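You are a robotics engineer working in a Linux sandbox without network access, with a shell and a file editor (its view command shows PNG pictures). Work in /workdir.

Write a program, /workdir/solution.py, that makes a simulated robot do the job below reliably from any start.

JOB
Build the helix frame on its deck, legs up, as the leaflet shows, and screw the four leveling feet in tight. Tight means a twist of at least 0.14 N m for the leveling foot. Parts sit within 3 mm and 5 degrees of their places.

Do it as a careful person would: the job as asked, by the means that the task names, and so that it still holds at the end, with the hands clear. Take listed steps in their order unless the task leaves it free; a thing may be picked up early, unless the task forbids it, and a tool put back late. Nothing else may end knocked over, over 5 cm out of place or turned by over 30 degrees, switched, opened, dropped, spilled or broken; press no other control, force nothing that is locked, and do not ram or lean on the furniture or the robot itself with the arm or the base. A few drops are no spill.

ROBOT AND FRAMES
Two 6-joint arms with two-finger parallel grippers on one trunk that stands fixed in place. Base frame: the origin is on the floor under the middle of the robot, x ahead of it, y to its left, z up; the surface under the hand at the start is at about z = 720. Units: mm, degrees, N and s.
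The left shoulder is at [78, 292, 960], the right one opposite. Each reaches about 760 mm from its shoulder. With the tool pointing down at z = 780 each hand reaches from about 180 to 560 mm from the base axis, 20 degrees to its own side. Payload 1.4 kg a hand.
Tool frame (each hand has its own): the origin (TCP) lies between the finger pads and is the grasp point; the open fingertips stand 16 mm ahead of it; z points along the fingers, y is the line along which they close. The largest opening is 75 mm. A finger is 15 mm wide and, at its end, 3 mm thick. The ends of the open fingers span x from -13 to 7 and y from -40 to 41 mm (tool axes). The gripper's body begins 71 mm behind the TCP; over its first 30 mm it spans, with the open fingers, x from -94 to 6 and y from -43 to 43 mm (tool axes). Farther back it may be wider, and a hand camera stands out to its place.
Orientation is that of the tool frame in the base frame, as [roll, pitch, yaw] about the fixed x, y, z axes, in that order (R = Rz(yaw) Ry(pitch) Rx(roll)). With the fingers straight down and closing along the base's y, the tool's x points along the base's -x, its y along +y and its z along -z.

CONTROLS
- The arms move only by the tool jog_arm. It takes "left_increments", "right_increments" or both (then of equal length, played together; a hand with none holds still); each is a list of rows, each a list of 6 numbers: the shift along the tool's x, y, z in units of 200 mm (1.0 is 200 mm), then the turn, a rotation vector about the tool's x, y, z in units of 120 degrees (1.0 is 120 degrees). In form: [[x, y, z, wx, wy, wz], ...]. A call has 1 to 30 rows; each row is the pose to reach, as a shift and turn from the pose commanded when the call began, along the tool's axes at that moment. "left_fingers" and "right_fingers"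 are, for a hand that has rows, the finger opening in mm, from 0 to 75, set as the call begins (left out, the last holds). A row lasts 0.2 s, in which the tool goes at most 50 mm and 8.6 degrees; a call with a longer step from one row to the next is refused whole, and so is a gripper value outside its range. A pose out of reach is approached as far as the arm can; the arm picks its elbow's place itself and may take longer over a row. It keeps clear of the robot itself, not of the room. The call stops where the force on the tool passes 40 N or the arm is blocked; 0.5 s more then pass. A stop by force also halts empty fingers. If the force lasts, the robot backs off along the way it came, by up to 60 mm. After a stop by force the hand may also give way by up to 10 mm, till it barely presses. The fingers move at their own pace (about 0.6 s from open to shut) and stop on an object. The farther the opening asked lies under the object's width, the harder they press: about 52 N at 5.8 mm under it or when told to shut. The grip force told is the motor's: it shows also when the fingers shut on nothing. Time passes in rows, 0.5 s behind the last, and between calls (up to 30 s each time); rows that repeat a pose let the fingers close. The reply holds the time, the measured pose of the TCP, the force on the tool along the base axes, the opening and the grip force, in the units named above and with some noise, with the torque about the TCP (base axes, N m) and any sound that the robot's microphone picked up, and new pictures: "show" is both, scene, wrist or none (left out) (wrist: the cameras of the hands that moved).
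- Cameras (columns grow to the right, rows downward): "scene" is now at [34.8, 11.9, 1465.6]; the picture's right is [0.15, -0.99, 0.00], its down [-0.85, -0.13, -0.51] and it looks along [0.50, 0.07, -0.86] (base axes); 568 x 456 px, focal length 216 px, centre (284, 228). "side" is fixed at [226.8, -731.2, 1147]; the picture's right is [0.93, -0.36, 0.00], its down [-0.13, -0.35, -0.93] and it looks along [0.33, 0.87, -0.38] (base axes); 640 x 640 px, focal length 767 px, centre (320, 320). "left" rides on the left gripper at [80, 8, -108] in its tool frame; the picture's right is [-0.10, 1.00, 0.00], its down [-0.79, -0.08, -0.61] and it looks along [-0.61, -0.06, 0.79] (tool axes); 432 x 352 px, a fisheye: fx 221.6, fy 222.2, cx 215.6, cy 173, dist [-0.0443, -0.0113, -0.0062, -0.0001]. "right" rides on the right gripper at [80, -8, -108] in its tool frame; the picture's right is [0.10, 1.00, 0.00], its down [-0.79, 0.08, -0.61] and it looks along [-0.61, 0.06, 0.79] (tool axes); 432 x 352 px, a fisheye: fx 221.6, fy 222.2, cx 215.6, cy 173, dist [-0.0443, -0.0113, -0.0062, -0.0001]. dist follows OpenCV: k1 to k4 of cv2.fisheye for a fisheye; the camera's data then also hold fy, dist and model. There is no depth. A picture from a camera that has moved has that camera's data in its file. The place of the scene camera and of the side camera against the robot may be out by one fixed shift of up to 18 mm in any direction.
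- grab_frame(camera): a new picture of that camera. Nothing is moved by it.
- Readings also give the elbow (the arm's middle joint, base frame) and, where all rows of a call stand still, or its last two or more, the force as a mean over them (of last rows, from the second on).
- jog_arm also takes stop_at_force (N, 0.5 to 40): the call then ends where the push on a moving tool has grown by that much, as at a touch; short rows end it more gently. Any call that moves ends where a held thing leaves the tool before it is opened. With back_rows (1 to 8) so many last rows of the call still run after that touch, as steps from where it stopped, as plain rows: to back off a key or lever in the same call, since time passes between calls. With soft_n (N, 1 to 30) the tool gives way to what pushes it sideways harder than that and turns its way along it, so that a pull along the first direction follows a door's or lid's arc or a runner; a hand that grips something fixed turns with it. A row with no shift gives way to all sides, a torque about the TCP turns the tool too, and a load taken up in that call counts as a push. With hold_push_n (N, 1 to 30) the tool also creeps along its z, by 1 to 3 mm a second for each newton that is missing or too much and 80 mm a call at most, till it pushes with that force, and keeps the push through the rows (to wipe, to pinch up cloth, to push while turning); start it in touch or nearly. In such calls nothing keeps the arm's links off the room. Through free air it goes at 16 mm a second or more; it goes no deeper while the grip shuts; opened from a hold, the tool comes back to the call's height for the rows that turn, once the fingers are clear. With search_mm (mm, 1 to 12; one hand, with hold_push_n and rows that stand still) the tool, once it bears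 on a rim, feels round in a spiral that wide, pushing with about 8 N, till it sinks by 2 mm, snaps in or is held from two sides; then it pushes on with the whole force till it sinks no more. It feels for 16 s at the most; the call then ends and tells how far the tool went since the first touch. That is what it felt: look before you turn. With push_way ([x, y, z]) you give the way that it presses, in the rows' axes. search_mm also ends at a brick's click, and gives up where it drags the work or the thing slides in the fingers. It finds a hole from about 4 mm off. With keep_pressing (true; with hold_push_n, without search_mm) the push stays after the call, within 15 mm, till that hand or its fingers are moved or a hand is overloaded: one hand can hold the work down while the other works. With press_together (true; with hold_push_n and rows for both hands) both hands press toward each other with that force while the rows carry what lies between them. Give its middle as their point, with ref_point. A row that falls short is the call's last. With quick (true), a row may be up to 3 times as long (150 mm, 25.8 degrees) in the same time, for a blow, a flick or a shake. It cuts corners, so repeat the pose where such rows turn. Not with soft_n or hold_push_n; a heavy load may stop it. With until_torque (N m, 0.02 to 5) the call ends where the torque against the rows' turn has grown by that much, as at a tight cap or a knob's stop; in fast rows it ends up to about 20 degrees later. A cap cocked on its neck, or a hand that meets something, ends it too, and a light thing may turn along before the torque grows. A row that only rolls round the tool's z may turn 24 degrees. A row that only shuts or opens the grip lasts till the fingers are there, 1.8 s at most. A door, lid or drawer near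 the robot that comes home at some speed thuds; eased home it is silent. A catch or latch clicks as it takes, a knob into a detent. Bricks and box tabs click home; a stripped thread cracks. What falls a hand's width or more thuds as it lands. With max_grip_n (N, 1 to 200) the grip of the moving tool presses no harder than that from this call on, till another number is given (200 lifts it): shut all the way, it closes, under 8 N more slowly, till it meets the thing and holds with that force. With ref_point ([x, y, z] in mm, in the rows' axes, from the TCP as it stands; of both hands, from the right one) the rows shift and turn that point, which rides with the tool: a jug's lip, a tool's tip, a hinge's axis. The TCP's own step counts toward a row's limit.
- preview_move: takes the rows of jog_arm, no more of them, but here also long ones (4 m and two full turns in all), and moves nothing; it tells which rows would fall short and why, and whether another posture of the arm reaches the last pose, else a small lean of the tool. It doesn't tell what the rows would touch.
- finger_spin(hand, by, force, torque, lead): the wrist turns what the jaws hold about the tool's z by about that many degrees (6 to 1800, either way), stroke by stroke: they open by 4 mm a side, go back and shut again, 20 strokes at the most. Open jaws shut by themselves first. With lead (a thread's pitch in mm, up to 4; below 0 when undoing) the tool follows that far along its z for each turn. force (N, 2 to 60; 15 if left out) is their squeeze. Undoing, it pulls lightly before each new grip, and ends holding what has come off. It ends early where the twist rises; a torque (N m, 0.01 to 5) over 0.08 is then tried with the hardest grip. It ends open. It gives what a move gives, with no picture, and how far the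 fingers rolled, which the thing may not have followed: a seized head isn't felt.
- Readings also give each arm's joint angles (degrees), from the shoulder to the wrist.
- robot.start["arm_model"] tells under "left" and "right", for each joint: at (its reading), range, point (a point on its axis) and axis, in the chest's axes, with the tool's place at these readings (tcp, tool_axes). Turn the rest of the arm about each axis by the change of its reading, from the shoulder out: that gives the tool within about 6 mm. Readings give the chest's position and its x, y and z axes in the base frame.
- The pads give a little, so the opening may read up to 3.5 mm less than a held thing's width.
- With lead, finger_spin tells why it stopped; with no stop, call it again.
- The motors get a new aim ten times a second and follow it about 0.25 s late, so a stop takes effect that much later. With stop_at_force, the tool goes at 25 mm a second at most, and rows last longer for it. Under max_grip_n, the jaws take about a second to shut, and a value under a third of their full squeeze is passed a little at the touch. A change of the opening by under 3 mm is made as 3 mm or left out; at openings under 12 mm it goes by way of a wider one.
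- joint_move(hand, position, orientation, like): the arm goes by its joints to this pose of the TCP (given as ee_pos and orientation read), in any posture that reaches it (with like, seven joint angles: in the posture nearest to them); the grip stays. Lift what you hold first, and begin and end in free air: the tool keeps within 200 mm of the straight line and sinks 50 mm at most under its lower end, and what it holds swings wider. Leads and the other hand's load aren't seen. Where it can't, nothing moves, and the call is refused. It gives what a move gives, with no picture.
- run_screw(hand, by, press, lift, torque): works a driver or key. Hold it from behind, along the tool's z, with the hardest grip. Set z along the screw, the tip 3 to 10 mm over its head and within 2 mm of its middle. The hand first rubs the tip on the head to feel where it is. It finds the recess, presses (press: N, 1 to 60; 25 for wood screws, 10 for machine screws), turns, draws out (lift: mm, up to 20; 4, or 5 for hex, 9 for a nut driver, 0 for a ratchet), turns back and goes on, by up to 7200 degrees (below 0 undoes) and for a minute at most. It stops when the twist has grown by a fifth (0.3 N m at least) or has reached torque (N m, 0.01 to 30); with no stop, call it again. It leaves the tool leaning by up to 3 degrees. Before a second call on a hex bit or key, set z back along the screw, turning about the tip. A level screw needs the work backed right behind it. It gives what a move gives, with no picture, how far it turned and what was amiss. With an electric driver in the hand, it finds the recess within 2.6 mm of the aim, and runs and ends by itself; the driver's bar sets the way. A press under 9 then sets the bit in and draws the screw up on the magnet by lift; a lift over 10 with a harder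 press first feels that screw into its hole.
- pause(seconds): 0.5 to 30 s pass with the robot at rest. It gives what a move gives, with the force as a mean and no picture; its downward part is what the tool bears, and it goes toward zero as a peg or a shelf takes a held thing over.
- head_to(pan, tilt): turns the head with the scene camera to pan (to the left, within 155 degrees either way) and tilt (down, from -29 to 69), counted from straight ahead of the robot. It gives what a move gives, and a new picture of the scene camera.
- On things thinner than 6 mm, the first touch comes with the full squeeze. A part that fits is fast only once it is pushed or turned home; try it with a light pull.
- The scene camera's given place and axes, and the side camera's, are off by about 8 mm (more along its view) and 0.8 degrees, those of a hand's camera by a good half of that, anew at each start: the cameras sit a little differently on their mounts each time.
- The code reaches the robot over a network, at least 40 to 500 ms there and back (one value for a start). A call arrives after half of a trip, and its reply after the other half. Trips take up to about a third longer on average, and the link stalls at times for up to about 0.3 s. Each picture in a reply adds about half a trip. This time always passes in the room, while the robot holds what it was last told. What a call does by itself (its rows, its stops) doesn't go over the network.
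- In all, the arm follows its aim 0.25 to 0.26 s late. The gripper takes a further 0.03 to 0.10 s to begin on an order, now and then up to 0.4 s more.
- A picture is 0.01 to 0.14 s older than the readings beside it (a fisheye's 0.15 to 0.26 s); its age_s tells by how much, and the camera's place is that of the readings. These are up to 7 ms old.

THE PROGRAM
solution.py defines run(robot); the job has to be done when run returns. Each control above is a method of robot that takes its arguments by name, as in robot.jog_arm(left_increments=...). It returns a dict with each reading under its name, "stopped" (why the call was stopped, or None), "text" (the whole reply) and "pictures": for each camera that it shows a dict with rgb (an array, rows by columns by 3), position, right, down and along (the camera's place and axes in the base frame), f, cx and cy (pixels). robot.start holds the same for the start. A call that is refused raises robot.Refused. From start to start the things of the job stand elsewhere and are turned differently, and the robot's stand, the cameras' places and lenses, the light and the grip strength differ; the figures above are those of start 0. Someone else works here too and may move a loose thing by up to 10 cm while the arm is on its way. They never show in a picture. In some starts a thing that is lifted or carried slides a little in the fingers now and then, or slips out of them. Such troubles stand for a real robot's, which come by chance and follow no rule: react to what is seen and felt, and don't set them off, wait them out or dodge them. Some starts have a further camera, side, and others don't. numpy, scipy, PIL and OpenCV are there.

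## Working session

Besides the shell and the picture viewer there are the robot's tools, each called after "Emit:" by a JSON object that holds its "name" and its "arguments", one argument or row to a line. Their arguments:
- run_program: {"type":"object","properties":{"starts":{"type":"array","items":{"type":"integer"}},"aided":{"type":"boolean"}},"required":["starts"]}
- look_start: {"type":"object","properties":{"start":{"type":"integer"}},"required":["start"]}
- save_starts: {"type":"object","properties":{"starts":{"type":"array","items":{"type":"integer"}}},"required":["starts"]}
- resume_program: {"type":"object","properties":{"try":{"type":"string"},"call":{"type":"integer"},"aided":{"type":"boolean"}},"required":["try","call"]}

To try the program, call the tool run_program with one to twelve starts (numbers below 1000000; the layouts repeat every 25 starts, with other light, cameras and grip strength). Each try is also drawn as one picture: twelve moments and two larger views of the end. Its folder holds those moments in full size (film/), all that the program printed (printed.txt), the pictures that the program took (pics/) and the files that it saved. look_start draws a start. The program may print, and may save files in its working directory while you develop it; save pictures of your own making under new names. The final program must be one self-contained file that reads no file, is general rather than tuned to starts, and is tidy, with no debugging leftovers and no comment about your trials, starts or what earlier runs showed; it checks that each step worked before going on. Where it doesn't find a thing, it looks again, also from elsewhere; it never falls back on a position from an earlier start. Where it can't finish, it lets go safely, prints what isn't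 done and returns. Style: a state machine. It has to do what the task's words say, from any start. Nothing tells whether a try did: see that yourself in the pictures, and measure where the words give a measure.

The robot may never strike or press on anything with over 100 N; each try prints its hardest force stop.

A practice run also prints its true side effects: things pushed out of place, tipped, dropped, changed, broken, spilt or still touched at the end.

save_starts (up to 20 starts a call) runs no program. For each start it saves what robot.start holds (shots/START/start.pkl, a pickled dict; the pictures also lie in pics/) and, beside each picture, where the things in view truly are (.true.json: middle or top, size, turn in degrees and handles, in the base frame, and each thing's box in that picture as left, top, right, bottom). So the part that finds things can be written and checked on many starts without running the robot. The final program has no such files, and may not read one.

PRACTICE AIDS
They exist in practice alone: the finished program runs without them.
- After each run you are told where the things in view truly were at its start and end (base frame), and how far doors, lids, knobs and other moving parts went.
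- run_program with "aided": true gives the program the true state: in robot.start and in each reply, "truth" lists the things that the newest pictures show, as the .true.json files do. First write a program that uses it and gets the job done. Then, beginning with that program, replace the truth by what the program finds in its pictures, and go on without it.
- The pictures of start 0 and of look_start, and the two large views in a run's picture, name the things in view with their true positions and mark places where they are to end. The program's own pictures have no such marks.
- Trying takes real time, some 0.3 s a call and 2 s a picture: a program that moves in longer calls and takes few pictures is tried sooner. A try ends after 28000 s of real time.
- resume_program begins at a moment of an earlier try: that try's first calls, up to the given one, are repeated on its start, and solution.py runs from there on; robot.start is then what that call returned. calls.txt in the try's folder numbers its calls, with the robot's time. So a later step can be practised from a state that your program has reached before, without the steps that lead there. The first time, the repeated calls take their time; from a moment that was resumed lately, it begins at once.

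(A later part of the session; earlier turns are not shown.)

```bash
cd /workdir/dev && cat src/50_world.py src/55_survey.py src/60_arm.py src/62_relief.py
```

```text
# ---------------------------------------------------------------- what is known about the scene

HANDS = ("left", "right")
BASES = ("deck", "joist rack", "leg rack")
SAG = np.array([0, 0.08, 0.05, 0.7, 0.3, 0.3])  # degrees that each joint yields per N m, unseen by its motor
TRUNK = (130, 840)  # front and top of the robot's own plate, from which the arms keep their distance
PLAY = np.array([0.9, 0.9, 0.9, 0.25, 0.25, 0.25])  # error of the tool's pose that is new at each place
DOUBTS = {
    **{(hand, key): sigma for hand in HANDS for key, sigma in (
        ("zero", [1.0, 1.2, 1.2, 2.4, 1.8, 1.8]), ("sag", [0, 0.08, 0.15, 0.3, 0.3, 0.3]), ("base", [10, 6, 4]),
        ("mount", [4, 4, 4.5, 0.3, 0.3, 0.3]), ("play", PLAY))},
    "scene": [8, 8, 8, 0.6, 0.6, 0.6],
    **{base: [0, 0, 0] for base in BASES},
}


class Item:
    """A shape with its pose in a parent frame: the deck, a rack or a hand."""

    def __init__(self, kind, shape, parent, pose):
        self.kind, self.shape, self.parent, self.pose = kind, shape, parent, pose
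        self.seat = self.target = None  # the seat on the deck that it stands in, and the one that it is meant for
        self.origin = None  # the parent and pose from which it was taken
        self.width = 0.0  # the opening at which the fingers took it
        self.turned = 0.0  # how far it has been screwed in
        self.shunned = 0.0  # for each grasp, how much speaks against trying it again
        self.views = []
        self.done = self.lost = False


class World:
    """A Kalman filter over the arms' errors, the cameras' mounts and the places of deck and racks."""

    def __init__(self, start):
        ends = np.cumsum([len(sigma) for sigma in DOUBTS.values()])
        self.slots = {key: slice(end - len(sigma), end) for (key, sigma), end in zip(DOUBTS.items(), ends)}
        self.mean = np.zeros(ends[-1])
        self.cov = np.diag(np.concatenate(list(DOUBTS.values())) ** 2)
        self.chains = {hand: Chain(start["arm_model"][hand], np.array(start["chest position"])) for hand in HANDS}
        self.angles, self.openings, self.items, self.stops = {}, {}, [], 0
        self.read(start)
        self.mounts = {hand: inv(self.chains[hand].pose(self.angles[hand])) @ View(start["pictures"][hand]).given
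                       for hand in HANDS}
        self.scene_camera = View(start["pictures"]["scene"]).given

    def read(self, reply):
        self.stops += bool(reply.get("stopped"))
        for hand in HANDS:
            angles = self.chains[hand].sharpen(np.array(reply[hand + "_joint angles"])[JOINTS],
                                               rigid(from_euler(reply[hand + "_orientation"]), reply[hand + "_ee_pos"]))
            kept = math.exp(-norm(angles - self.angles.get(hand, angles)) / 15)
            at = self.slots[hand, "play"]
            self.mean[at] *= kept
            self.cov[at] *= kept
            self.cov[:, at] *= kept
            self.cov[at, at] += np.diag(PLAY ** 2 * (1.03 - kept ** 2))
            self.angles[hand], self.openings[hand] = angles, reply[hand + "_opening"]

    def place(self, base, pose, sigma=(10, 10, 2)):
        at = self.slots[base]
        self.mean[at] = pose[0, 3], pose[1, 3], yaw_of(pose)
        self.cov[at] = self.cov[:, at] = 0
        self.loosen(base, sigma)

    def loosen(self, base, sigma):
        self.cov[self.slots[base], self.slots[base]] += np.diag(np.square(sigma, dtype=float))

    def _bent(self, hand, angles, state):
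        sag = (SAG + state[self.slots[hand, "sag"]]) * self.chains[hand].weight(angles)
        return state[self.slots[hand, "zero"]] + sag

    def _offset(self, hand, state):
        return state[self.slots[hand, "play"]] + np.r_[state[self.slots[hand, "base"]], 0, 0, 0]

    def tool(self, hand, angles=None, state=None):
        """The true pose of the tool at these readings."""
        angles = self.angles[hand] if angles is None else angles
        state = self.mean if state is None else state
        return nudge(self.chains[hand].pose(angles + self._bent(hand, angles, state)), self._offset(hand, state))

    def joints(self, hand):
        return self.chains[hand].links(self.angles[hand])[1] + self.mean[self.slots[hand, "base"]]

    def held(self, hand):
        return next((item for item in self.items if item.parent == hand), None)

    def _solved(self, hand, poses):
        offset, poses = self._offset(hand, self.mean), np.array(poses)
        poses[..., :3, :3] = rot(-offset[3:]) @ poses[..., :3, :3]
        poses[..., :3, 3] -= offset[:3]
        return self.chains[hand].solve(poses)

    def readings(self, hand, pose):
        """The joint readings at which the tool truly has this pose."""
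        angles = self._solved(hand, pose)[0]
        return angles - self._bent(hand, angles, self.mean)

    def room(self, hand, poses):
        """How easily the arm reaches each of these poses (below 0: not at all)."""
        angles, spare = self._solved(hand, poses)
        angles = angles - self.mean[self.slots[hand, "zero"]]
        hull = carry_all(np.asarray(poses), HAND_CORNERS)[..., ::2] - self.mean[self.slots[hand, "base"]][::2]
        off_trunk = np.linalg.norm(np.maximum(hull - TRUNK, 0), axis=-1).min(-1)
        chain = self.chains[hand]
        return np.min([chain.room(angles, spare), angles[..., 2] - chain.crook - 12, off_trunk - 44], 0)

    def spare(self, hand, poses):
        """The length of arm that is left to stretch at each of these poses."""
        return self._solved(hand, poses)[1]

    def frame(self, name, state=None):
        state = self.mean if state is None else state
        if name in HANDS:
            return self.tool(name, state=state)
        if name in BASES:
            x, y, yaw = state[self.slots[name]]
            return planar(x, y, TABLE, yaw)
        if name == "scene camera":
            return nudge(self.scene_camera, state[self.slots["scene"]])
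        if name == "table":
            return shift(z=TABLE)
        hand = name.split()[0]
        return self.tool(hand, state=state) @ nudge(self.mounts[hand], state[self.slots[hand, "mount"]])

    def pose(self, item):
        return self.frame(item.parent) @ item.pose

    def attach(self, item, parent):
        item.pose, item.parent = inv(self.frame(parent)) @ self.pose(item), parent

    def view(self, reply, camera):
        view = View(reply["pictures"][camera])
        view.camera = camera
        if camera == "scene":
            self.scene_camera = view.given
        view.pose = self.frame(camera + " camera")
        for hand in HANDS:
            if hand == camera:
                mask_hand(view, self.tool(hand), self.openings[hand])
            else:
                mask_arm(view, self.joints(hand), self.tool(hand), self.openings[hand])
        return view

    def _sensitivity(self, names):
        """How the named frames shift and turn with the state."""
        blocks = []
        for name in names:
            block, pose, owner = np.zeros((6, len(self.mean))), self.frame(name), name.replace(" camera", "")
            for key, at in self.slots.items():
                if owner in (key, key[0]):
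                    for i in range(at.start, at.stop):
                        state = self.mean.copy()
                        state[i] += 0.01
                        block[:, i] = gap(pose, self.frame(name, state)) / 0.01
            blocks.append(block)
        return np.vstack(blocks)

    def _cast(self, view, free):
        """The items that matter in a view, each with the shape to trace and the weight of its edges."""
        cast = []
        for item in self.items:
            points = carry(self.pose(item), item.shape.skin)
            if item in free or not item.lost and view.clear(view.pixels(points), view.inside).any():
                near = view.camera == "scene" or np.linalg.norm(points - view.pose[:3, 3], axis=1).min() < 330
                weight = 1.0 if item in free or item.parent == "deck" else 0.5 * near * (item.parent in BASES)
                shape = item.shape if item.parent in BASES else item.shape.whole
                cast.append((item, shape, weight * (len(shape.points) > 0)))
        if view.camera in HANDS and not self.held(view.camera) and self.openings[view.camera] > 15:
            cast += [(Item("finger", finger, view.camera, shift(y=side * self.openings[view.camera] / 2)), finger, 0.3)
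                     for side, finger in FINGERS.items()]
        return cast

    def measure(self, views, free=None, wide=False):
        """Fits all that the views show. free maps items to how far their own poses may be off.

        Returns the fit, with the share and the amount of each item's edges that were found.
        """
        free = free or {}
        casts = [self._cast(view, free) for view in views]
        names = sorted({view.camera + " camera" for view in views} | {role[0].parent for cast in casts for role in cast})
        poses = [self.frame(name) for name in names]
        link = self._sensitivity(names)
        variance, modes = np.linalg.eigh(link @ self.cov @ link.T)
        modes, variance = modes[:, variance > 1e-5], variance[variance > 1e-5]
        count, root = len(variance), modes * np.sqrt(variance)

        def own_pose(item, x):
            if item not in free:
                return item.pose
            at = count + 6 * list(free).index(item)
            return item.pose @ twist(x[at:at + 6] * np.asarray(free[item]))

        def layout(x):
            frames = dict(zip(names, map(nudge, poses, (root @ x[:count]).reshape(-1, 6))))
            eyes = [inv(frames[view.camera + " camera"]) for view in views]
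            return [[(shape, eye @ frames[item.parent] @ own_pose(item, x), weight) for item, shape, weight in cast]
                    for eye, cast in zip(eyes, casts)]

        fit = Fit(views, layout, np.ones(count + 6 * len(free)))
        if wide or fit.refine().support(view=0)[0] < 0.72:
            fit.x[:] = 0
            fit.search(1.3, 30 if wide else 16)
        share, amount = fit.support(view=0)
        fit.sound = share > 0.55 and amount > 60
        fit.share, fit.amount = {}, {}
        for item in self.items:
            traces = [t for v, t in fit.traces if casts[v][t.index][0] is item]
            fit.amount[item] = sum((t.trust * t.good).sum() for t in traces)
            fit.share[item] = fit.amount[item] / (sum(t.trust.sum() for t in traces) + 1e-6)
        fit.gain = self.cov @ link.T @ modes / np.sqrt(variance)
        fit.poses = {item: own_pose(item, fit.x) for item in free if fit.share[item] > 0.4}
        return fit

    def accept(self, fit):
        """Takes a fit into the estimate if it is sound."""
        if fit.sound:
            count = fit.gain.shape[1]
            self.mean += fit.gain @ fit.x[:count]
            self.cov += fit.gain @ (np.linalg.inv(fit.normal)[:count, :count] - np.eye(count)) @ fit.gain.T
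            for item, pose in fit.poses.items():
                item.pose = pose
            for view in fit.views:
                view.pose = self.frame(view.camera + " camera")
            for base in BASES:
                self.loosen(base, (0.3, 0.3, 0.06))
        return fit
# ---------------------------------------------------------------- finding things in the scene picture

CELL = 4.0
GRID = np.stack(np.meshgrid(np.arange(120, 900, CELL), np.arange(-720, 720, CELL), indexing="ij"), -1)
OUTLINES = {"deck": (330, 270), "joist rack": (340, 250), "leg rack": (280, 200)}


def top_view(view, z):
    """The picture as from straight above the level z, with grey things made grey."""
    pixels = view.pixels(np.dstack([GRID, np.full(GRID.shape[:2], z)]))
    image = view.sample(pixels) + 1.0
    middle = image[(abs(GRID[..., 0] - 620) < 270) & (abs(GRID[..., 1]) < 420)]
    middle = middle[middle.sum(1) > 0.6 * np.median(middle.sum(1))]
    warmth = middle[:, 0] / middle[:, 2]
    return image / np.median(middle[warmth < np.percentile(warmth, 45)], axis=0), view.clear(pixels)


def woodiness(image):
    return np.clip(((image[..., 0] - image[..., 2]) / image.sum(2) - 0.05) / 0.07, 0, 1).astype(np.float32)


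def rectangles(wood, size, count):
    """The poses at which a rectangle of this size best covers wood and little of what is round it."""
    offsets = np.stack(np.meshgrid(*[np.arange(-58, 59) * CELL] * 2, indexing="ij"), -1)
    yaws, scores = np.arange(-90, 90, 5), []
    for yaw in yaws:
        outside = (abs(offsets @ rot((0, 0, yaw))[:2, :2]) - np.array(size) / 2).max(2)
        inner, ring = outside < 0, (outside >= 0) & (outside < 14)
        kernel = (inner / inner.sum() - 0.7 * ring / ring.sum()).astype(np.float32)
        scores.append(cv2.filter2D(wood, -1, kernel, borderType=cv2.BORDER_CONSTANT))
    scores, found = np.array(scores), []
    for _ in range(count):
        k, i, j = np.unravel_index(scores.argmax(), scores.shape)
        found.append(planar(*GRID[i, j], TABLE, yaws[k]))
        scores[np.ix_(abs(wrap(yaws - yaws[k], 180)) < 25, abs(GRID[:, 0, 0] - GRID[i, j, 0]) < 35,
                      abs(GRID[0, :, 1] - GRID[i, j, 1]) < 35)] = -1
    return found


def locate(view, base, items):
    """The pose of the deck or a rack that carries these items, and how well it fits."""
    image, _ = top_view(view, TABLE + 12)
    eye, best = inv(view.pose), (0.0, None)
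    for guess in rectangles(woodiness(image), OUTLINES[base], 9):
        for start in (guess, guess @ turn(z=180))[:1 if base == "deck" else 2]:
            def place(x):
                return start @ planar(x[0], x[1], x[2], x[3])

            def layout(x):
                return [[(item.shape, eye @ place(x) @ item.pose, 1.0) for item in items]]

            fit = Fit([view], layout, [14, 14, 4, 3]).search(reach=14, seeds=2, draws=600)
            share, amount = fit.support()
            inner = [t.good.mean() for _, t in fit.traces if len(t.good) > 20]
            score = min(share, np.mean(inner or [0])) * min(1.0, amount / 60)
            if score > best[0]:
                best = score, place(fit.x)
    return best[1], best[0]


def table_edge(view, deck):
    """How far ahead of the robot the table begins, in front of the deck."""
    image, clear = top_view(view, TABLE)
    corners = carry(deck, [(x, y, 0) for x in (-165, 165) for y in (-135, 135)])
    near = int((corners[:, 0].min() - 14 - GRID[0, 0, 0]) / CELL)
    columns = abs(GRID[0, :, 1] - deck[1, 3]) < 110
    strip = np.median(image[near::-1, columns], axis=1)
    level = np.median(strip[:3], axis=0)
    other = (abs(np.log(strip / level)).max(1) > 0.3) | ~clear[near::-1, columns].any(1)
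    return GRID[near, 0, 0] - CELL * (other.argmax() if other.any() else near) + CELL / 2
# ---------------------------------------------------------------- moving an arm

SHAKE = np.array([0.3, 1.2, -1.1, 1.0, 0.6, 0.7])  # a swing, in degrees, that just frees each joint from its friction
DRAG = np.array([0.25, 0.9, 0.3, 0.55, 0.5, 0.35])  # how far friction holds each joint behind its aim
CALM = [*np.linspace(1.6, 0.6, 13), 0]  # swings that die away


class Arm:
    """Sends rows to one arm, and keeps track of the joint angles that its motors aim at."""

    def __init__(self, robot, world, hand):
        self.robot, self.world, self.hand = robot, world, hand
        self.chain = world.chains[hand]
        self.aim, self.synced = world.angles[hand], None
        self.droop = np.array([0, -0.08, -0.25, 0.15, 0, 0])
        self.reply = robot.start

    @property
    def angles(self):
        return self.world.angles[self.hand]

    @property
    def tool(self):
        return self.world.tool(self.hand)

    @property
    def opening(self):
        return self.world.openings[self.hand]

    @property
    def sure(self):
        """Whether the aim is known exactly: a stop of either arm resets it to where the tool is."""
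        return self.synced == self.world.stops and abs(self.aim - self.angles).max() < 2.5

    def take(self, reply):
        self.reply = reply
        self.world.read(reply)
        if reply["stopped"]:
            self.aim = self.angles
        return reply

    def jump(self, angles):
        """A move by the joints in free air, after which the aim is known exactly."""
        pose = self.chain.pose(angles)
        reply = self.robot.joint_move(hand=self.hand, position=pose[:3, 3].tolist(),
                                      orientation=to_euler(pose[:3, :3]).tolist(), like=np.insert(angles, 2, 0).tolist())
        self.aim, self.synced = angles, self.world.stops
        return self.take(reply)

    def rows(self, aims):
        back = inv(self.chain.pose(self.aim))
        steps = [back @ self.chain.pose(aim) for aim in aims]
        return [[*(step[:3, 3] / 200).tolist(), *(rotvec(step[:3, :3]) / 120).tolist()] for step in steps]

    def spaced(self, aims, most):
        """The aims, with more between them wherever a step would exceed most (mm, degrees)."""
        out, last = [], self.aim
        for aim in aims:
            for count in itertools.count(1):
                poses = [self.chain.pose(q) for q in np.linspace(last, aim, count + 1)]
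                steps = np.array([gap(a, b) for a, b in zip(poses, poses[1:])]).reshape(-1, 2, 3)
                if (np.linalg.norm(steps, axis=2) < most).all():
                    break
            out += list(np.linspace(last, aim, count + 1)[1:])
            last = aim
        return out

    def play(self, aims, fingers=None, show=False, **options):
        aims = self.spaced(aims, (44, 20 if options.get("quick") else 8.2))
        if fingers is not None:
            options[self.hand + "_fingers"] = float(fingers)
        for first in range(0, len(aims), 30):
            part = aims[first:first + 30]
            if show and first + 30 >= len(aims):
                options["show"] = "wrist"
            options[self.hand + "_increments"] = self.rows(part)
            reply = self.robot.jog_arm(**options)
            self.aim = part[-1]
            if self.take(reply)["stopped"]:
                break
        return self.reply

    def aims(self, poses):
        return [self.world.readings(self.hand, pose) + self.droop for pose in poses]

    def shaken(self, poses, sizes=1.2):
        """Aims that swing about these poses, so that friction leaves no joint behind."""
        sizes = np.broadcast_to(sizes, len(poses)) * (-1) ** np.arange(len(poses))
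        return [aim + SHAKE * size for aim, size in zip(self.aims(poses), sizes)]

    def led(self, poses):
        """Aims that run ahead of these poses by as much as friction holds each joint back."""
        aims = np.array(self.aims(poses))
        return list(aims + DRAG * np.tanh(np.gradient(aims, axis=0) / 0.15))

    def line(self, goal, step=12.0, start=None):
        """An even number of poses along the straight way from the tool, or from start, to goal."""
        start = self.tool if start is None else start
        way = gap(start, goal)
        count = 2 * max(1, math.ceil(max(norm(way[:3]) / step, norm(way[3:]) / 5) / 2))
        return [nudge(start, way * (k + 1) / count) for k in range(count)]

    def slide(self, goal, step=8.0, **options):
        """Goes straight to a pose, shaking itself free of friction, and stands still there."""
        line = self.line(goal, step)
        return self.play(self.shaken(line + [goal] * 2, [1.2] * len(line) + [0, 0]), **options)

    def settle(self, goal, step=6.0, **options):
        """Goes straight to a pose in free air, comes to rest on it, and learns how far the arm droops there."""
        line = self.line(goal, step) if norm(gap(self.tool, goal)[:3]) > step else []
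        reply = self.play(self.shaken(line + [goal] * len(CALM), [1.2] * len(line) + CALM), **options)
        miss = self.world.readings(self.hand, goal) - self.angles
        if abs(miss).max() < 1.0:
            self.droop = self.droop + 0.35 * miss
        return reply

    def reach(self, goal, near=1.5, tries=3, **options):
        """Settles again and again, aiming against its miss, till it is near a pose. Returns the miss in mm."""
        bias = np.zeros(6)
        for _ in range(tries):
            stopped = self.settle(nudge(goal, bias), **options)["stopped"]
            miss = gap(self.tool, goal)
            if stopped or norm(miss[:3]) < near:
                break
            bias += 0.4 * miss
        return norm(miss[:3])

    def relax(self):
        """Takes the aim back to where the tool is, so that it neither pushes nor pulls."""
        return self.play(self.shaken([self.tool] * 5, [1.2, 1.0, 0.8, 0.6, 0]))

    def grip(self, opening, **options):
        return self.play([self.aim] * 3, fingers=opening, **options)

    def torque(self, point):
        """The torque, in N m, that acts on the tool about the plumb line through a point."""
        lever = (self.tool[:3, 3] - point) / 1000
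        return self.reply[self.hand + "_torque"][2] + np.cross(lever, self.reply[self.hand + "_contact_force"])[2]
# ---------------------------------------------------------------- obstacles

class Relief:
    """The height of whatever stands on each spot of the table."""

    LOW, CELL, SIZE = np.array([-100.0, -850.0]), 2.0, (550, 850)

    def __init__(self, blocks):
        self.heights = np.full(self.SIZE, TABLE, np.float32)
        self.widened = {0: self.heights}
        for block in sorted(blocks, key=lambda block: block[:, 2].max()):
            outline = np.rint((block[:, 1::-1] - self.LOW[::-1]) * 16 / self.CELL).astype(np.int32)
            cv2.fillConvexPoly(self.heights, cv2.convexHull(outline), float(block[:, 2].max()), shift=4)

    def above(self, points, margin=0):
        """How high each point is over the things under it, these being widened by margin."""
        if margin not in self.widened:
            disc = cv2.getStructuringElement(cv2.MORPH_ELLIPSE, (2 * round(abs(margin) / self.CELL) + 1,) * 2)
            self.widened[margin] = (cv2.dilate if margin > 0 else cv2.erode)(self.heights, disc)
        cell = np.clip(np.rint((points[..., :2] - self.LOW) / self.CELL), 0, np.array(self.SIZE) - 1).astype(int)
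        return points[..., 2] - self.widened[margin][cell[..., 0], cell[..., 1]]


def fences(deck, joist_rack):
    """Blocks that keep the hands off the robot's own plate and shoulders, the leaflet behind the deck and the wall."""
    back = carry(deck, DECK.blocks[0])[:, 0].max() + 28
    left = carry(joist_rack, JOIST_RACK.blocks[0])[:, 1].max() + 90
    boxes = [box((-100, 145), span(0, 820), (TABLE, 865)), box((-100, 1000), (max(left, 440), 850), (TABLE, 1500))]
    boxes += [box((-100, 120), span(y, 120), (TABLE, 1050)) for y in (-300, 300)]
    boxes += [box((back + 0.4 * h, 1000), span(deck[1, 3] - 30, 520), (TABLE, TABLE + h + 20)) for h in range(0, 280, 20)]
    return [corners(block) for block in boxes]
```

```bash
cd /workdir/dev && cat src/63_feet.py src/65_plan.py
```

```text
# ---------------------------------------------------------------- finding the feet

PAD_RADIUS = 11.2  # the raised disc on a foot's head
RIM_HIGH, RIM_LOW = 5.0, -5.0  # where the head's knurled wall ends
STABLE_TILTS = np.array([0, 48, 94, 180])  # on its stud, on stud and rim, on its rim, on its head
RIM = np.arange(28) * 2 * math.pi / 28


def lengthen(vectors):
    return vectors / (np.linalg.norm(vectors, axis=-1, keepdims=True) + 1e-9)


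def spokes(axes, sight):
    """Unit vectors all round each axis, the first one square to the line of sight."""
    side = lengthen(np.cross(axes, sight + 1e-3))
    return np.cos(RIM)[:, None] * side[:, None] + np.sin(RIM)[:, None] * np.cross(axes, side)[:, None]


def darkness(rgb):
    """High on dark grey, low on wood even in shadow; shadows add a constant."""
    red, blue = np.log(rgb[..., 0] + 6), np.log(rgb[..., 2] + 6)
    return -(red + 0.7 * (red - blue))


class Patch:
    """What a view shows round one point, as by a plain camera that looks straight at it."""

    CELL, HALF = 0.7, 70

    def __init__(self, view, point):
        self.point, self.range = point, norm(point - view.pose[:3, 3])
        self.axes = aligned(view.pose, unit(point - view.pose[:3, 3]))[:3, :3]
        steps = np.arange(-self.HALF, self.HALF + 1) * self.CELL
        pixels = view.pixels(point + steps[None, :, None] * self.axes[:, 0] + steps[:, None, None] * self.axes[:, 1])
        rgb, clear = view.sample(pixels), view.clear(pixels, view.open)
        self.dark = np.where(clear, darkness(rgb), np.nan)
        self.shine = np.where(clear, np.log(rgb[..., 2] + 6), np.nan)
        self.seen = clear[self.HALF - 22:self.HALF + 23, self.HALF - 22:self.HALF + 23].mean()
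        self.step = max(1.0, 1.1 * self.range / view.focal[0])

    def at(self, image, points):
        xy = points[..., :2] * (self.range / self.CELL / (self.range + points[..., 2:])) + self.HALF + 0.5
        cell = np.clip(xy, 0, 2 * self.HALF).astype(np.int32)
        return image[cell[..., 1], cell[..., 0]]

    def contrast(self, image, points, outward, most):
        outward = lengthen(outward * (1, 1, 0)) * self.step
        return np.nan_to_num(np.clip((self.at(image, points - outward) - self.at(image, points + outward)) / most, -0.4, 1))

    def score(self, centres, axes):
        """How well feet with these middles of the head and axes (stud to pad) match the picture."""
        centres, axes = (centres - self.point) @ self.axes, axes @ self.axes
        sight = lengthen(centres + (0, 0, self.range))
        facing = -(axes * sight).sum(1)
        round_ = spokes(axes, sight)
        toward = -(round_ * sight[:, None]).sum(2)
        end = np.where(toward * facing[:, None] > 0, -1, 1)
        rim = centres[:, None] + HEAD_RADIUS * round_ + np.where(end > 0, RIM_HIGH, RIM_LOW)[..., None] * axes[:, None]
        out = round_ * abs(facing)[:, None, None] + (end * abs(toward))[..., None] * axes[:, None] / (abs(facing) + 1e-3).clip(0.8)[:, None, None]
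        flanks = round_[:, [0, 0, 14, 14]]
        sides = centres[:, None] + HEAD_RADIUS * flanks + np.array([2, -4, 2, -4])[:, None] * axes[:, None]
        total = 0.85 * self.contrast(self.dark, rim, out, 0.4).mean(1) + 0.15 * self.contrast(self.dark, sides, flanks, 0.4).mean(1)
        pad = centres[:, None] + PAD_RADIUS * round_ + HEAD / 2 * axes[:, None]
        total += 0.4 * self.contrast(self.shine, pad, round_, 0.35).mean(1) * np.clip(facing * 3, 0, 1)
        depths = np.array([3.0, 6.5, 10.0])
        stud = centres[:, None] - (HEAD / 2 + depths)[:, None] * axes[:, None]
        shown = (facing[:, None] < 0) | (depths * np.sqrt(1 - facing[:, None] ** 2) > 14 * facing[:, None])
        beside = [self.at(self.shine, stud + sign * 7 * round_[:, :1]) for sign in (1, -1)]
        gleam = np.nan_to_num(np.clip((self.at(self.shine, stud) - np.maximum(*beside) - 0.1) / 0.5, -0.3, 1))
        return total + 0.45 * (gleam * shown).mean(1)


def resting(relief):
    """Sets feet of given places and axes down on what lies under them, and favours stable tilts."""
    rings = [(HEAD / 2, PAD_RADIUS), (RIM_HIGH, HEAD_RADIUS), (RIM_LOW - 1, HEAD_RADIUS), (-HEAD / 2 - STUD, STUD_RADIUS)]

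    def rest(centres, axes):
        round_ = spokes(axes, EX)[:, ::2]
        gaps = np.array([relief.above(centres[:, None] + z * axes[:, None] + r * round_, -2).min(1) for z, r in rings])
        in_hole = (axes[:, 2] > 0.98) & (relief.above(centres * (1, 1, 0)) < -TABLE - 20)
        tilts = np.degrees(np.arccos(axes[:, 2].clip(-1, 1)))
        stable = np.exp(-((tilts[:, None] - STABLE_TILTS) / 6) ** 2).max(1)
        return centres - np.where(in_hole, gaps[2], gaps.min(0))[:, None] * EZ, 0.1 * stable
    return rest


def fit_foot(views, centre, axes, spread, swing, adjust):
    """The likeliest pose of a foot near centre with an axis near one of axes, and its score.

    spread is a matrix that turns unit noise into errors of place, swing the error of the axis.
    """
    patches = [patch for patch in (Patch(view, centre) for view in views) if patch.seen > 0.3]
    if not patches:
        return None, 0.0
    rng = np.random.default_rng(0)
    centres, axes = np.tile(centre, (2400, 1)), np.resize(axes, (2400, 3))
    for scale, kept in ((1.0, 100), (0.4, 60), (0.25, 30), (0.15, 15), (0.08, 1)):
        noise = rng.normal(size=(2, len(axes), 3)) * scale * (np.arange(len(axes)) % 12 > 0)[:, None]
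        centres, axes = centres + noise[0] @ spread.T, lengthen(axes + noise[1] @ swing.T)
        centres, favour = adjust(centres, axes)
        scores = sum(patch.score(centres, axes) for patch in patches) / sum(patch.seen for patch in patches)
        best = np.argsort(-scores - favour)[:kept]
        centres, axes = np.repeat(centres[best], 12, 0), np.repeat(axes[best], 12, 0)
    return aligned(shift(*centres[0]), axes[0]), scores[best[0]]


def any_axes():
    """Axes that a foot at rest may have."""
    tilts = np.radians([*np.repeat(STABLE_TILTS, (2, 3, 3, 2)), 20, 70, 125, 155])
    return np.array([(math.sin(t) * math.cos(y), math.sin(t) * math.sin(y), math.cos(t)) for y in RIM for t in tilts])


def fit_lying_foot(views, relief, centre, spread):
    return fit_foot(views, centre, any_axes(), np.diag([spread, spread, 0]), 0.13 * np.eye(3), resting(relief))


def dark_spots(views, region, count):
    """Places near the table, within a mask on GRID, that look dark and about a foot wide."""
    total, weight = np.zeros(GRID.shape[:2]), np.zeros(GRID.shape[:2])
    for view in views:
        pixels = view.pixels(np.dstack([GRID, np.full(GRID.shape[:2], TABLE + 16)]))
        dark, clear = darkness(view.sample(pixels)), view.clear(pixels, view.open)
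        blob = cv2.morphologyEx(dark, cv2.MORPH_TOPHAT, cv2.getStructuringElement(cv2.MORPH_ELLIPSE, (13, 13)))
        total += cv2.GaussianBlur(np.minimum(blob, 0.8), (0, 0), 2.2) * clear
        weight += clear
    score = total / (weight + 0.3) * region
    peaks = np.argwhere((score == ndimage.maximum_filter(score, 7)) & (score > 0.1))
    return [np.r_[GRID[i, j], TABLE + 16] for i, j in sorted(peaks, key=lambda at: -score[tuple(at)])[:count]]


def near(pose, spread, swing):
    """Favours feet that are close to a pose."""
    def keep(centres, axes):
        off = ((centres - pose[:3, 3]) @ np.linalg.inv(spread).T) ** 2
        return centres, -0.012 * (off.sum(1) + ((axes - pose[:3, 2]) ** 2).sum(1) / math.radians(swing) ** 2)
    return keep
# ---------------------------------------------------------------- how each kind of part is held and where it goes

class Kind:
    """Grasps are tool poses in the part's frame. Seats, and stands for a while, are its poses in the deck's frame."""

    def __init__(self, shape, grasps, seats, turns, lift, stands=()):
        grasps = [g for g in grasps if not within(carry(g[0], BODY_POINTS), shape.boxes, 10).any()]
        self.shape, self.seats, self.lift, self.stands = shape, seats, lift, stands
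        self.grasps, self.costs, self.widths, self.openings = (np.array(column) for column in zip(*grasps))
        self.turns = np.array([turn(z=angle) for angle in np.arange(turns) * 360 / turns])


def joist_grasps(length):
    return [(down((x, 0, -10), yaw, tilt), 0.05 * max(abs(x) - 25, 0) + 0.08 * abs(tilt), JOIST_WIDTH, 28)
            for x in np.arange(20 - length / 2, length / 2 - 10, 10) for yaw in (0, 180) for tilt in range(-30, 41, 10)
            if length < 300 or min(abs(x - notch) for notch in CROSS_ROWS) > 14]


def leg_grasps():
    return [(down((0, 0, -22), yaw, tilt) @ shift(2, 0, -5), 0.04 * abs(tilt) + 0.002 * tilt ** 2, LEG_WIDTH, 46)
            for yaw in range(0, 360, 90) for tilt in range(-45, 61, 15)]


def head_grasp(yaw, tilt, depth=5.0):
    """A grasp of a foot's head, with the fingertips this far beyond its middle."""
    return down((0, 0, 0), yaw, tilt) @ shift(1.5, 0, depth - 16)


def foot_grasps():
    """The same grasps of head and stud from each like turn. Those of no set width are rough: they serve only to move it."""
    heads = [(head_grasp(0, tilt), 0.07 * abs(tilt) + cramped, 2 * HEAD_RADIUS, opening)
             for tilt in range(-90, 91, 15) for opening, cramped in ((46, 0), (39, 4))]
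    studs = [(down((0, 0, -HEAD / 2 - 7), 0, 180 + tilt) @ shift(1, 0, -11.5 + 0.1 * abs(tilt)),
              0.03 * abs(tilt), 2 * STUD_RADIUS, 24) for tilt in range(-50, 51, 10)]
    rough = [(shift(z=-STUD / 2) @ turn(x=side) @ head_grasp(0, 0), 4, 0, 42) for side in (90, -90)]
    rough += [(head_grasp(0, tilt, depth), 5 - depth, 0, 42) for tilt in range(-90, 91, 15) for depth in (0, -4)]
    return [(turn(z=yaw) @ pose, *rest) for yaw in range(0, 360, 15) for pose, *rest in heads + studs + rough]


KINDS = {
    "long joist": Kind(LONG_JOIST, joist_grasps(320), [shift(0, y, FRAME_TOP) for y in LONG_ROWS], 2, 68,
                       [shift(0, y, FRAME_TOP + 7) for y in (-45, 45)]),
    "cross joist": Kind(CROSS_JOIST, joist_grasps(260), [planar(x, 0, FRAME_TOP, 90) for x in CROSS_ROWS], 2, 68,
                        [planar(x, y, FRAME_TOP + 40, 90) for x in (-67, 67) for y in (-16, 16)]),
    "leg": Kind(LEG, leg_grasps(), [shift(x, y, DECK_TOP + LEG_HEIGHT) for x, y in POCKETS], 4, 60,
                [shift(x, y, DECK_TOP + LEG_HEIGHT) for x in (-50, 50) for y in (-45, 45)]),
    "foot": Kind(FOOT, foot_grasps(), [shift(x, y, DECK_TOP + LEG_HEIGHT + THREAD + HEAD / 2) for x, y in POCKETS], 24, 42),
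}

# ---------------------------------------------------------------- planning

NEEDED, PLENTY = 6.0, 16.0  # room of a posture that will just do, and that leaves nothing to wish for
NEVER = -1000.0
STAND_OFF = 55.0  # how far a hand keeps back before it takes a part from the other


def other(hand):
    return HANDS[hand == "left"]


def hand_blocks(opening):
    """Boxes, in the tool's frame, that hold the gripper with its camera."""
    blocks = [box((-94, 6), span(0, 96), (-105, -68)), box((-80, -8), span(0, 72), (-260, -105)),
              box((66, 110), span(0, 52), (-135, -95)), box((0, 70), span(0, 20), (-126, -106))]
    levels = np.unique(FINGER_POINTS[:, 2])
    for low, high in zip(levels, levels[1:]):
        layer = FINGER_POINTS[(FINGER_POINTS[:, 2] >= low) & (FINGER_POINTS[:, 2] <= high)]
        blocks += [box(layer[:, 0], side * (layer[:, 1] + opening / 2), (low, high)) for side in (1, -1)]
    return np.array(blocks)


def spread_out(spots, ranks, apart, count):
    """The best of these spots that keep apart from each other."""
    chosen = []
    for spot in spots[np.argsort(-ranks)]:
        if len(chosen) < count and all(norm(spot - rival) > apart for rival in chosen):
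            chosen.append(spot)
    return chosen


class Route:
    """One way to bring a part nearer to its seat: who takes it and how, and where it goes.

    It may be passed to the other hand, stop in another seat or on a stand, or be laid down anew in the pose rest.
    """

    def __init__(self, score, part, seat, hand=None, grasp=None, passed=False, stop=None, rest=None):
        self.score, self.part, self.seat, self.hand, self.grasp = score, part, seat, hand, grasp
        self.passed, self.stop, self.rest = passed, seat if stop is None else stop, rest


class Planner:
    """Chooses hands, grasps and ways from what the world model holds."""

    def __init__(self, world):
        self.world, self.fences, self.edge = world, [], None

    def relief(self, without=()):
        world = self.world
        return Relief([block for item in world.items if item not in without and item.parent not in HANDS and not item.lost
                       for block in carry(world.pose(item), item.shape.blocks)] + self.fences)

    def ease(self, hand, tools, openings, relief, lift):
        """A score for working at each of these tool poses, having come straight down by lift."""
        room = np.minimum(self.world.room(hand, tools), self.world.room(hand, shift(z=lift) @ tools) + 3)
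        openings, scores = np.broadcast_to(openings, room.shape), np.full(room.shape, NEVER)
        tips = hand_points(0)[:, 2] > -25
        for opening in np.unique(openings):
            tried = (room > NEEDED) & (openings == opening)
            if tried.any():
                points = carry_all(tools[tried], hand_points(opening))
                free = (relief.above(points[:, tips], 2).min(1) > 2) & (relief.above(points[:, ~tips], 6).min(1) > 7)
                snug = sum(relief.above(points, margin).min(1) < 2 for margin in (6, 12))
                scores[tried] = np.where(free, np.minimum(room[tried], PLENTY) - 2 * snug, NEVER)
        return scores

    def takes(self, hand, part, pose, relief):
        kind = KINDS[part.kind]
        return self.ease(hand, pose @ kind.grasps, kind.openings, relief, kind.lift)

    def puts(self, hand, part, seat, relief, grasps=None):
        """For each grasp, the score of putting the part in a seat or on a stand, and the best of its like turns."""
        kind = KINDS[part.kind]
        grasps, barred = (kind.grasps, NEVER * (kind.widths == 0)) if grasps is None else (grasps, 0)
        tools = (self.world.frame("deck") @ [*kind.seats, *kind.stands][seat] @ kind.turns)[:, None] @ grasps
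        scores = self.ease(hand, tools, kind.widths.max() + 14, relief, kind.lift)
        scores -= 0.2 * np.clip(45 - self.world.spare(hand, tools), 0, 45)  # a stretched arm is less exact
        return scores.max(0) + barred, scores.argmax(0)

    def routes(self, parts, seats):
        """The best route for each of these like parts to each of these free seats."""
        kind, world = KINDS[parts[0].kind], self.world
        around = self.relief(parts)
        places = [*kind.seats, *kind.stands]
        stops = list(range(len(kind.seats), len(places))) or seats
        puts = {(hand, seat): self.puts(hand, parts[0], seat, around)[0] - kind.costs
                for hand in HANDS for seat in {*seats, *stops}}

        @functools.lru_cache(None)
        def onward(stop, seat):
            start = world.frame("deck") @ places[stop]
            return max(np.minimum(self.takes(hand, parts[0], start, around) - kind.costs, puts[hand, seat]).max()
                       for hand in HANDS)

        found = {}
        for part in parts:
            relief = self.relief([part])
            for hand in HANDS:
                takes = self.takes(hand, part, world.pose(part), relief) - kind.costs - part.shunned
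                direct = {seat: np.minimum(takes, puts[hand, seat]) + 0.01 * (takes + puts[hand, seat])
                          for seat in {*seats, *stops}}
                for seat in seats:
                    options = [found.get((part, seat), Route(NEVER, part, seat)),
                               Route(direct[seat].max(), part, seat, hand, direct[seat].argmax())]
                    hard = options[1].score < 5 and takes.max() > NEVER / 2
                    if hard:
                        options += [Route(min(direct[stop].max(), onward(stop, seat)) - 8, part, seat, hand,
                                          direct[stop].argmax(), stop=stop) for stop in stops if stop != seat]
                    if hard and part.kind != "foot":
                        score, grasp, _ = self.pair(kind, kind.grasps, kind.widths, takes, puts[other(hand), seat])
                        options.append(Route(score - 10, part, seat, hand, grasp, passed=True))
                    found[part, seat] = max(options, key=lambda route: route.score)
        return found

    def next_route(self, parts, seats):
        """Shares the seats out among the parts, and gives the hardest of the routes that can be gone."""
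        found = self.routes(parts, seats)
        count = min(len(parts), len(seats))
        shares = [[found[pair] for pair in zip(some, order)]
                  for some in itertools.combinations(parts, count) for order in itertools.permutations(seats, count)]
        best = max(shares, key=lambda routes: sum(max(route.score, -100) for route in routes))
        for route in sorted(best, key=lambda route: route.score):
            if route.score < -6 and route.part.kind == "foot":
                route = max(route, self.turnover(route.part, seats), key=lambda option: option.score)
            if route.score > NEVER / 2:
                return route
        return None

    def turnover(self, foot, seats):
        """A route on which a foot is laid down anew, nearer to upright, at a spot from which it can be seated."""
        world, kind, relief = self.world, KINDS["foot"], self.relief([foot])
        pose, best = world.pose(foot), Route(NEVER, foot, None)
        spots = np.dstack([GRID, np.zeros(GRID.shape[:2])])[::5, ::5].reshape(-1, 3)
        spots = spots[(relief.above(spots, 30) > -TABLE - 7) & (spots[:, 0] > self.edge + 60)
                      & (np.linalg.norm(spots - pose[:3, 3] * (1, 1, 0), axis=1) < 220)]

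        def by_grasp(scores):
            return scores.reshape(len(kind.turns), -1)

        for hand in HANDS:
            takes = by_grasp(self.takes(hand, foot, pose, relief) - kind.costs - foot.shunned)
            if takes.max() < NEVER / 2 or not len(spots):
                continue
            puts = np.max([by_grasp(self.puts(hand, foot, seat, relief)[0] - kind.costs).max(0) for seat in seats], 0)
            open_ = sum(relief.above(spots, margin) > -TABLE - 25 for margin in (50, 70))
            rank = np.minimum(world.room(hand, np.array([down(spot + (TABLE + 30) * EZ) for spot in spots])), 20) + 5 * open_
            for spot, yaw in itertools.product(spread_out(spots, rank, 50, 8), range(0, 360, 30)):
                for tilt in (50, 94, 108):
                    laid = planar(*spot, yaw) @ turn(y=tilt)
                    laid[:3, 3] = resting(relief)(laid[None, :3, 3], laid[None, :3, 2])[0][0] + 2 * EZ
                    there = by_grasp(self.takes(hand, foot, laid, relief) - kind.costs)
                    if tilt < 100:  # laid more steeply, the foot tips back onto its rim
                        second = max(np.minimum(there.max(0), puts).max(), -12)
                    first = np.minimum(takes.max(0), there.max(0))
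                    score = min(first.max(), second + 4) + 0.1 * first.max() - 0.03 * tilt - 8
                    if score > best.score:
                        style = first.argmax()
                        taken, left = (scores[:, style].argmax() * takes.shape[1] + style for scores in (takes, there))
                        best = Route(score, foot, None, hand, taken, rest=laid @ kind.grasps[left] @ inv(kind.grasps[taken]))
        return best

    @staticmethod
    def pair(kind, grasps, widths, gives, gets):
        """The best giving and receiving grasps that leave each other alone, with their score."""
        givers, getters = (np.flatnonzero(scores > NEVER / 2) for scores in (gives, gets))
        scores = np.minimum.outer(gives[givers] + 4, gets[getters]) + 0.1 * np.add.outer(gives[givers], gets[getters])
        wrists = [carry_all(poses, BODY_POINTS[::4]) for poses in (grasps[givers], kind.grasps[getters])]
        apart = distance.cdist(*(w.reshape(-1, 3) for w in wrists)) if scores.size else np.zeros(0)
        count = len(BODY_POINTS[::4])
        scores[apart.reshape(len(givers), count, len(getters), count).min((1, 3)) < 75] = NEVER
        for at in np.argsort(-scores, axis=None)[:150]:
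            i, j = np.unravel_index(at, scores.shape)
            if scores[i, j] < NEVER / 2:
                break
            giver, getter = givers[i], getters[j]
            points = carry(inv(grasps[giver]) @ kind.grasps[getter], hand_points(kind.openings[getter]))
            tips = hand_points(0)[:, 2] > -5
            blocks = hand_blocks(widths[giver] + 8)
            if not within(points[tips], blocks, 1).any() and not within(points[~tips], blocks, 12).any():
                return scores[i, j], giver, getter
        return NEVER, None, None

    def stroke(self, foot):
        """The hand, tilt and yaws, in clockwise order, of the best stroke for turning a foot."""
        centre, relief = shift(*self.world.pose(foot)[:3, 3]), self.relief([foot])
        yaws, best = np.arange(360, -360, -5.0), (NEVER, None, 0, [])
        for hand, tilt in itertools.product(HANDS, (0, 12, 24, 36, 48)):
            tools = centre @ np.array([head_grasp(yaw, tilt, 2.0) for yaw in yaws[:72]])
            labels, count = ndimage.label(np.tile(self.ease(hand, tools, 48, relief, 30), 2) > NEEDED + 1)
            if count:
                run = yaws[labels == np.bincount(labels)[1:].argmax() + 1]
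                best = max(best, (min(len(run) * 5, 200) - 2.0 * tilt, hand, tilt, run), key=lambda entry: entry[0])
        return best[1:]

    def meeting(self, part, giver, given, gotten):
        """A pose of the part in the air at which one hand can hold it by given and the other by gotten."""
        rng, world, relief = np.random.default_rng(0), self.world, self.relief()
        turns = Rotation.random(6000, random_state=1).as_rotvec(degrees=True)
        turns[::2] *= (0.05, 0.05, 1.0)
        places = np.tile(np.eye(4), (len(turns), 1, 1))
        places[:, :3, :3] = Rotation.from_rotvec(turns, degrees=True).as_matrix()
        places[:, :3, 3] = rng.uniform((280, -70, 900), (460, 70, 1040), (len(turns), 3))
        places = places @ shift(*-(given[:3, 3] + gotten[:3, 3]) / 2)
        tools = {giver: places @ given, other(giver): places @ gotten}
        room = np.min([world.room(hand, tools[hand] @ shift(z=-back)) for hand in HANDS for back in (0, STAND_OFF)], 0)
        wrists = {hand: carry_all(tools[hand], np.array([(-44.0, 0, -190)]))[:, 0] for hand in HANDS}
        apart = wrists["left"][:, 1] - wrists["right"][:, 1]
        scores = np.minimum(room, 20) + 0.05 * np.minimum(apart, 330) - 3 * sum(t[:, 2, 2] for t in tools.values())
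        for at in np.argsort(-np.where((room > NEEDED) & (apart > 120), scores, NEVER))[:100]:
            points = np.vstack([carry(places[at], part.shape.skin), *(carry(t[at], hand_points(50)) for t in tools.values())])
            if room[at] > NEEDED and relief.above(points, 20).min() > 25:
                return places[at]
        return None

    def vantage(self, hand, point, far, yaw):
        """A tool pose from which the hand's camera has a clear view of a point, turned by about yaw."""
        away = point[:2] - self.world.chains[hand].base[:2]
        options = list(itertools.product((0, 30, 70), (0, -20, 20, -40, 40), range(-30, 61, 10)))
        tools = np.array([down(point, math.degrees(math.atan2(away[1], away[0])) + yaw + more, tilt)
                          @ shift(0.24 * (far + back) - 80, 0, 108 - 0.97 * (far + back))
                          for back, more, tilt in options])
        clear = self.relief().above(carry_all(tools, hand_points(75)), 16).min(1) > 25
        scores = np.minimum(self.world.room(hand, tools), 12) - abs(np.array(options)) @ (0.05, 0.04, 0.06)
        return tools[np.where(clear, scores, NEVER).argmax()]

    def way(self, hand, goal, opening):
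        """Joint angles that lead to a tool pose over the things on the table and past the other arm."""
        world, relief, start = self.world, self.relief(), self.world.tool(hand)

        def outline(side, gape):
            held = world.held(side)
            return np.vstack([hand_points(gape), *([carry(held.pose, held.shape.skin)] if held else [])])

        def raised(pose, level):
            inward = unit(np.r_[world.chains[hand].base[:2] - pose[:2, 3], 0])
            tries = np.array([shift(*(inward * step + EZ * (level - pose[2, 3]))) @ pose for step in range(0, 160, 20)])
            return tries[np.minimum(world.room(hand, tries), NEEDED).argmax()]

        joints = world.joints(other(hand))
        rival = cKDTree(np.vstack([carry(world.tool(other(hand)), outline(other(hand), world.openings[other(hand)])),
                                   np.linspace(joints[2], joints[3], 10)]))
        points, top, best = outline(hand, opening), max(start[2, 3], goal[2, 3]), (np.inf, None)
        detours = [[], *([raised(pose, top + rise) for pose in (start, goal)] for rise in (0, 35, 80, 130, 190))]
        detours += [[goal @ shift(z=-90)], [start @ shift(z=-90)]]
        for vias in detours:
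            if all(world.room(hand, via) > 0 for via in vias):
                stops = [world.angles[hand]] + [world.readings(hand, pose) for pose in (*vias, goal)]
                path = np.vstack([np.linspace(a, b, 2 + int(abs(b - a).max() / 3.5)) for a, b in zip(stops, stops[1:])])
                swept = carry_all(np.array([world.tool(hand, angles) for angles in path]), points)
                clear = np.minimum(relief.above(swept, 16).min(1), rival.query(swept[:, ::3])[0].min(1) - 25)
                cost = (np.clip(22 - clear, 0, 60) ** 2).sum() + len(path)
                best = min(best, (cost, stops[1:]), key=lambda entry: entry[0])
                if clear.min() > 22:
                    break
        return best[1]

    def pull(self):
        """The shift, first aside and then back, that brings the deck nearer yet leaves it well on the table."""
        world = self.world
        deck = world.frame("deck")
        rim = carry(deck, DECK.skin[DECK.skin[:, 2] == 0])
        others = cKDTree(np.vstack([carry(world.pose(item), item.shape.skin)[:, :2] for item in world.items
                                    if item.parent != "deck" and not item.lost]))
        nearest = max(self.edge + 105, 245 + abs(deck[0, :2] * (135, 105)).max())
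        best = (0.0, np.zeros(3))
        for length, side in itertools.product(np.arange(deck[0, 3] - nearest, 15, -10), range(-40, 41, 4)):
            gaps = [others.query((rim + (-back, side, 0))[:, :2])[0].min() for back in np.linspace(0, length, 12)]
            if min(gaps) > 2.5:
                best = max(best, (length + 3 * min(min(gaps), 14) - 0.6 * abs(side), np.array([-length, side, 0.0])),
                           key=lambda entry: entry[0])
        return best[1]
```

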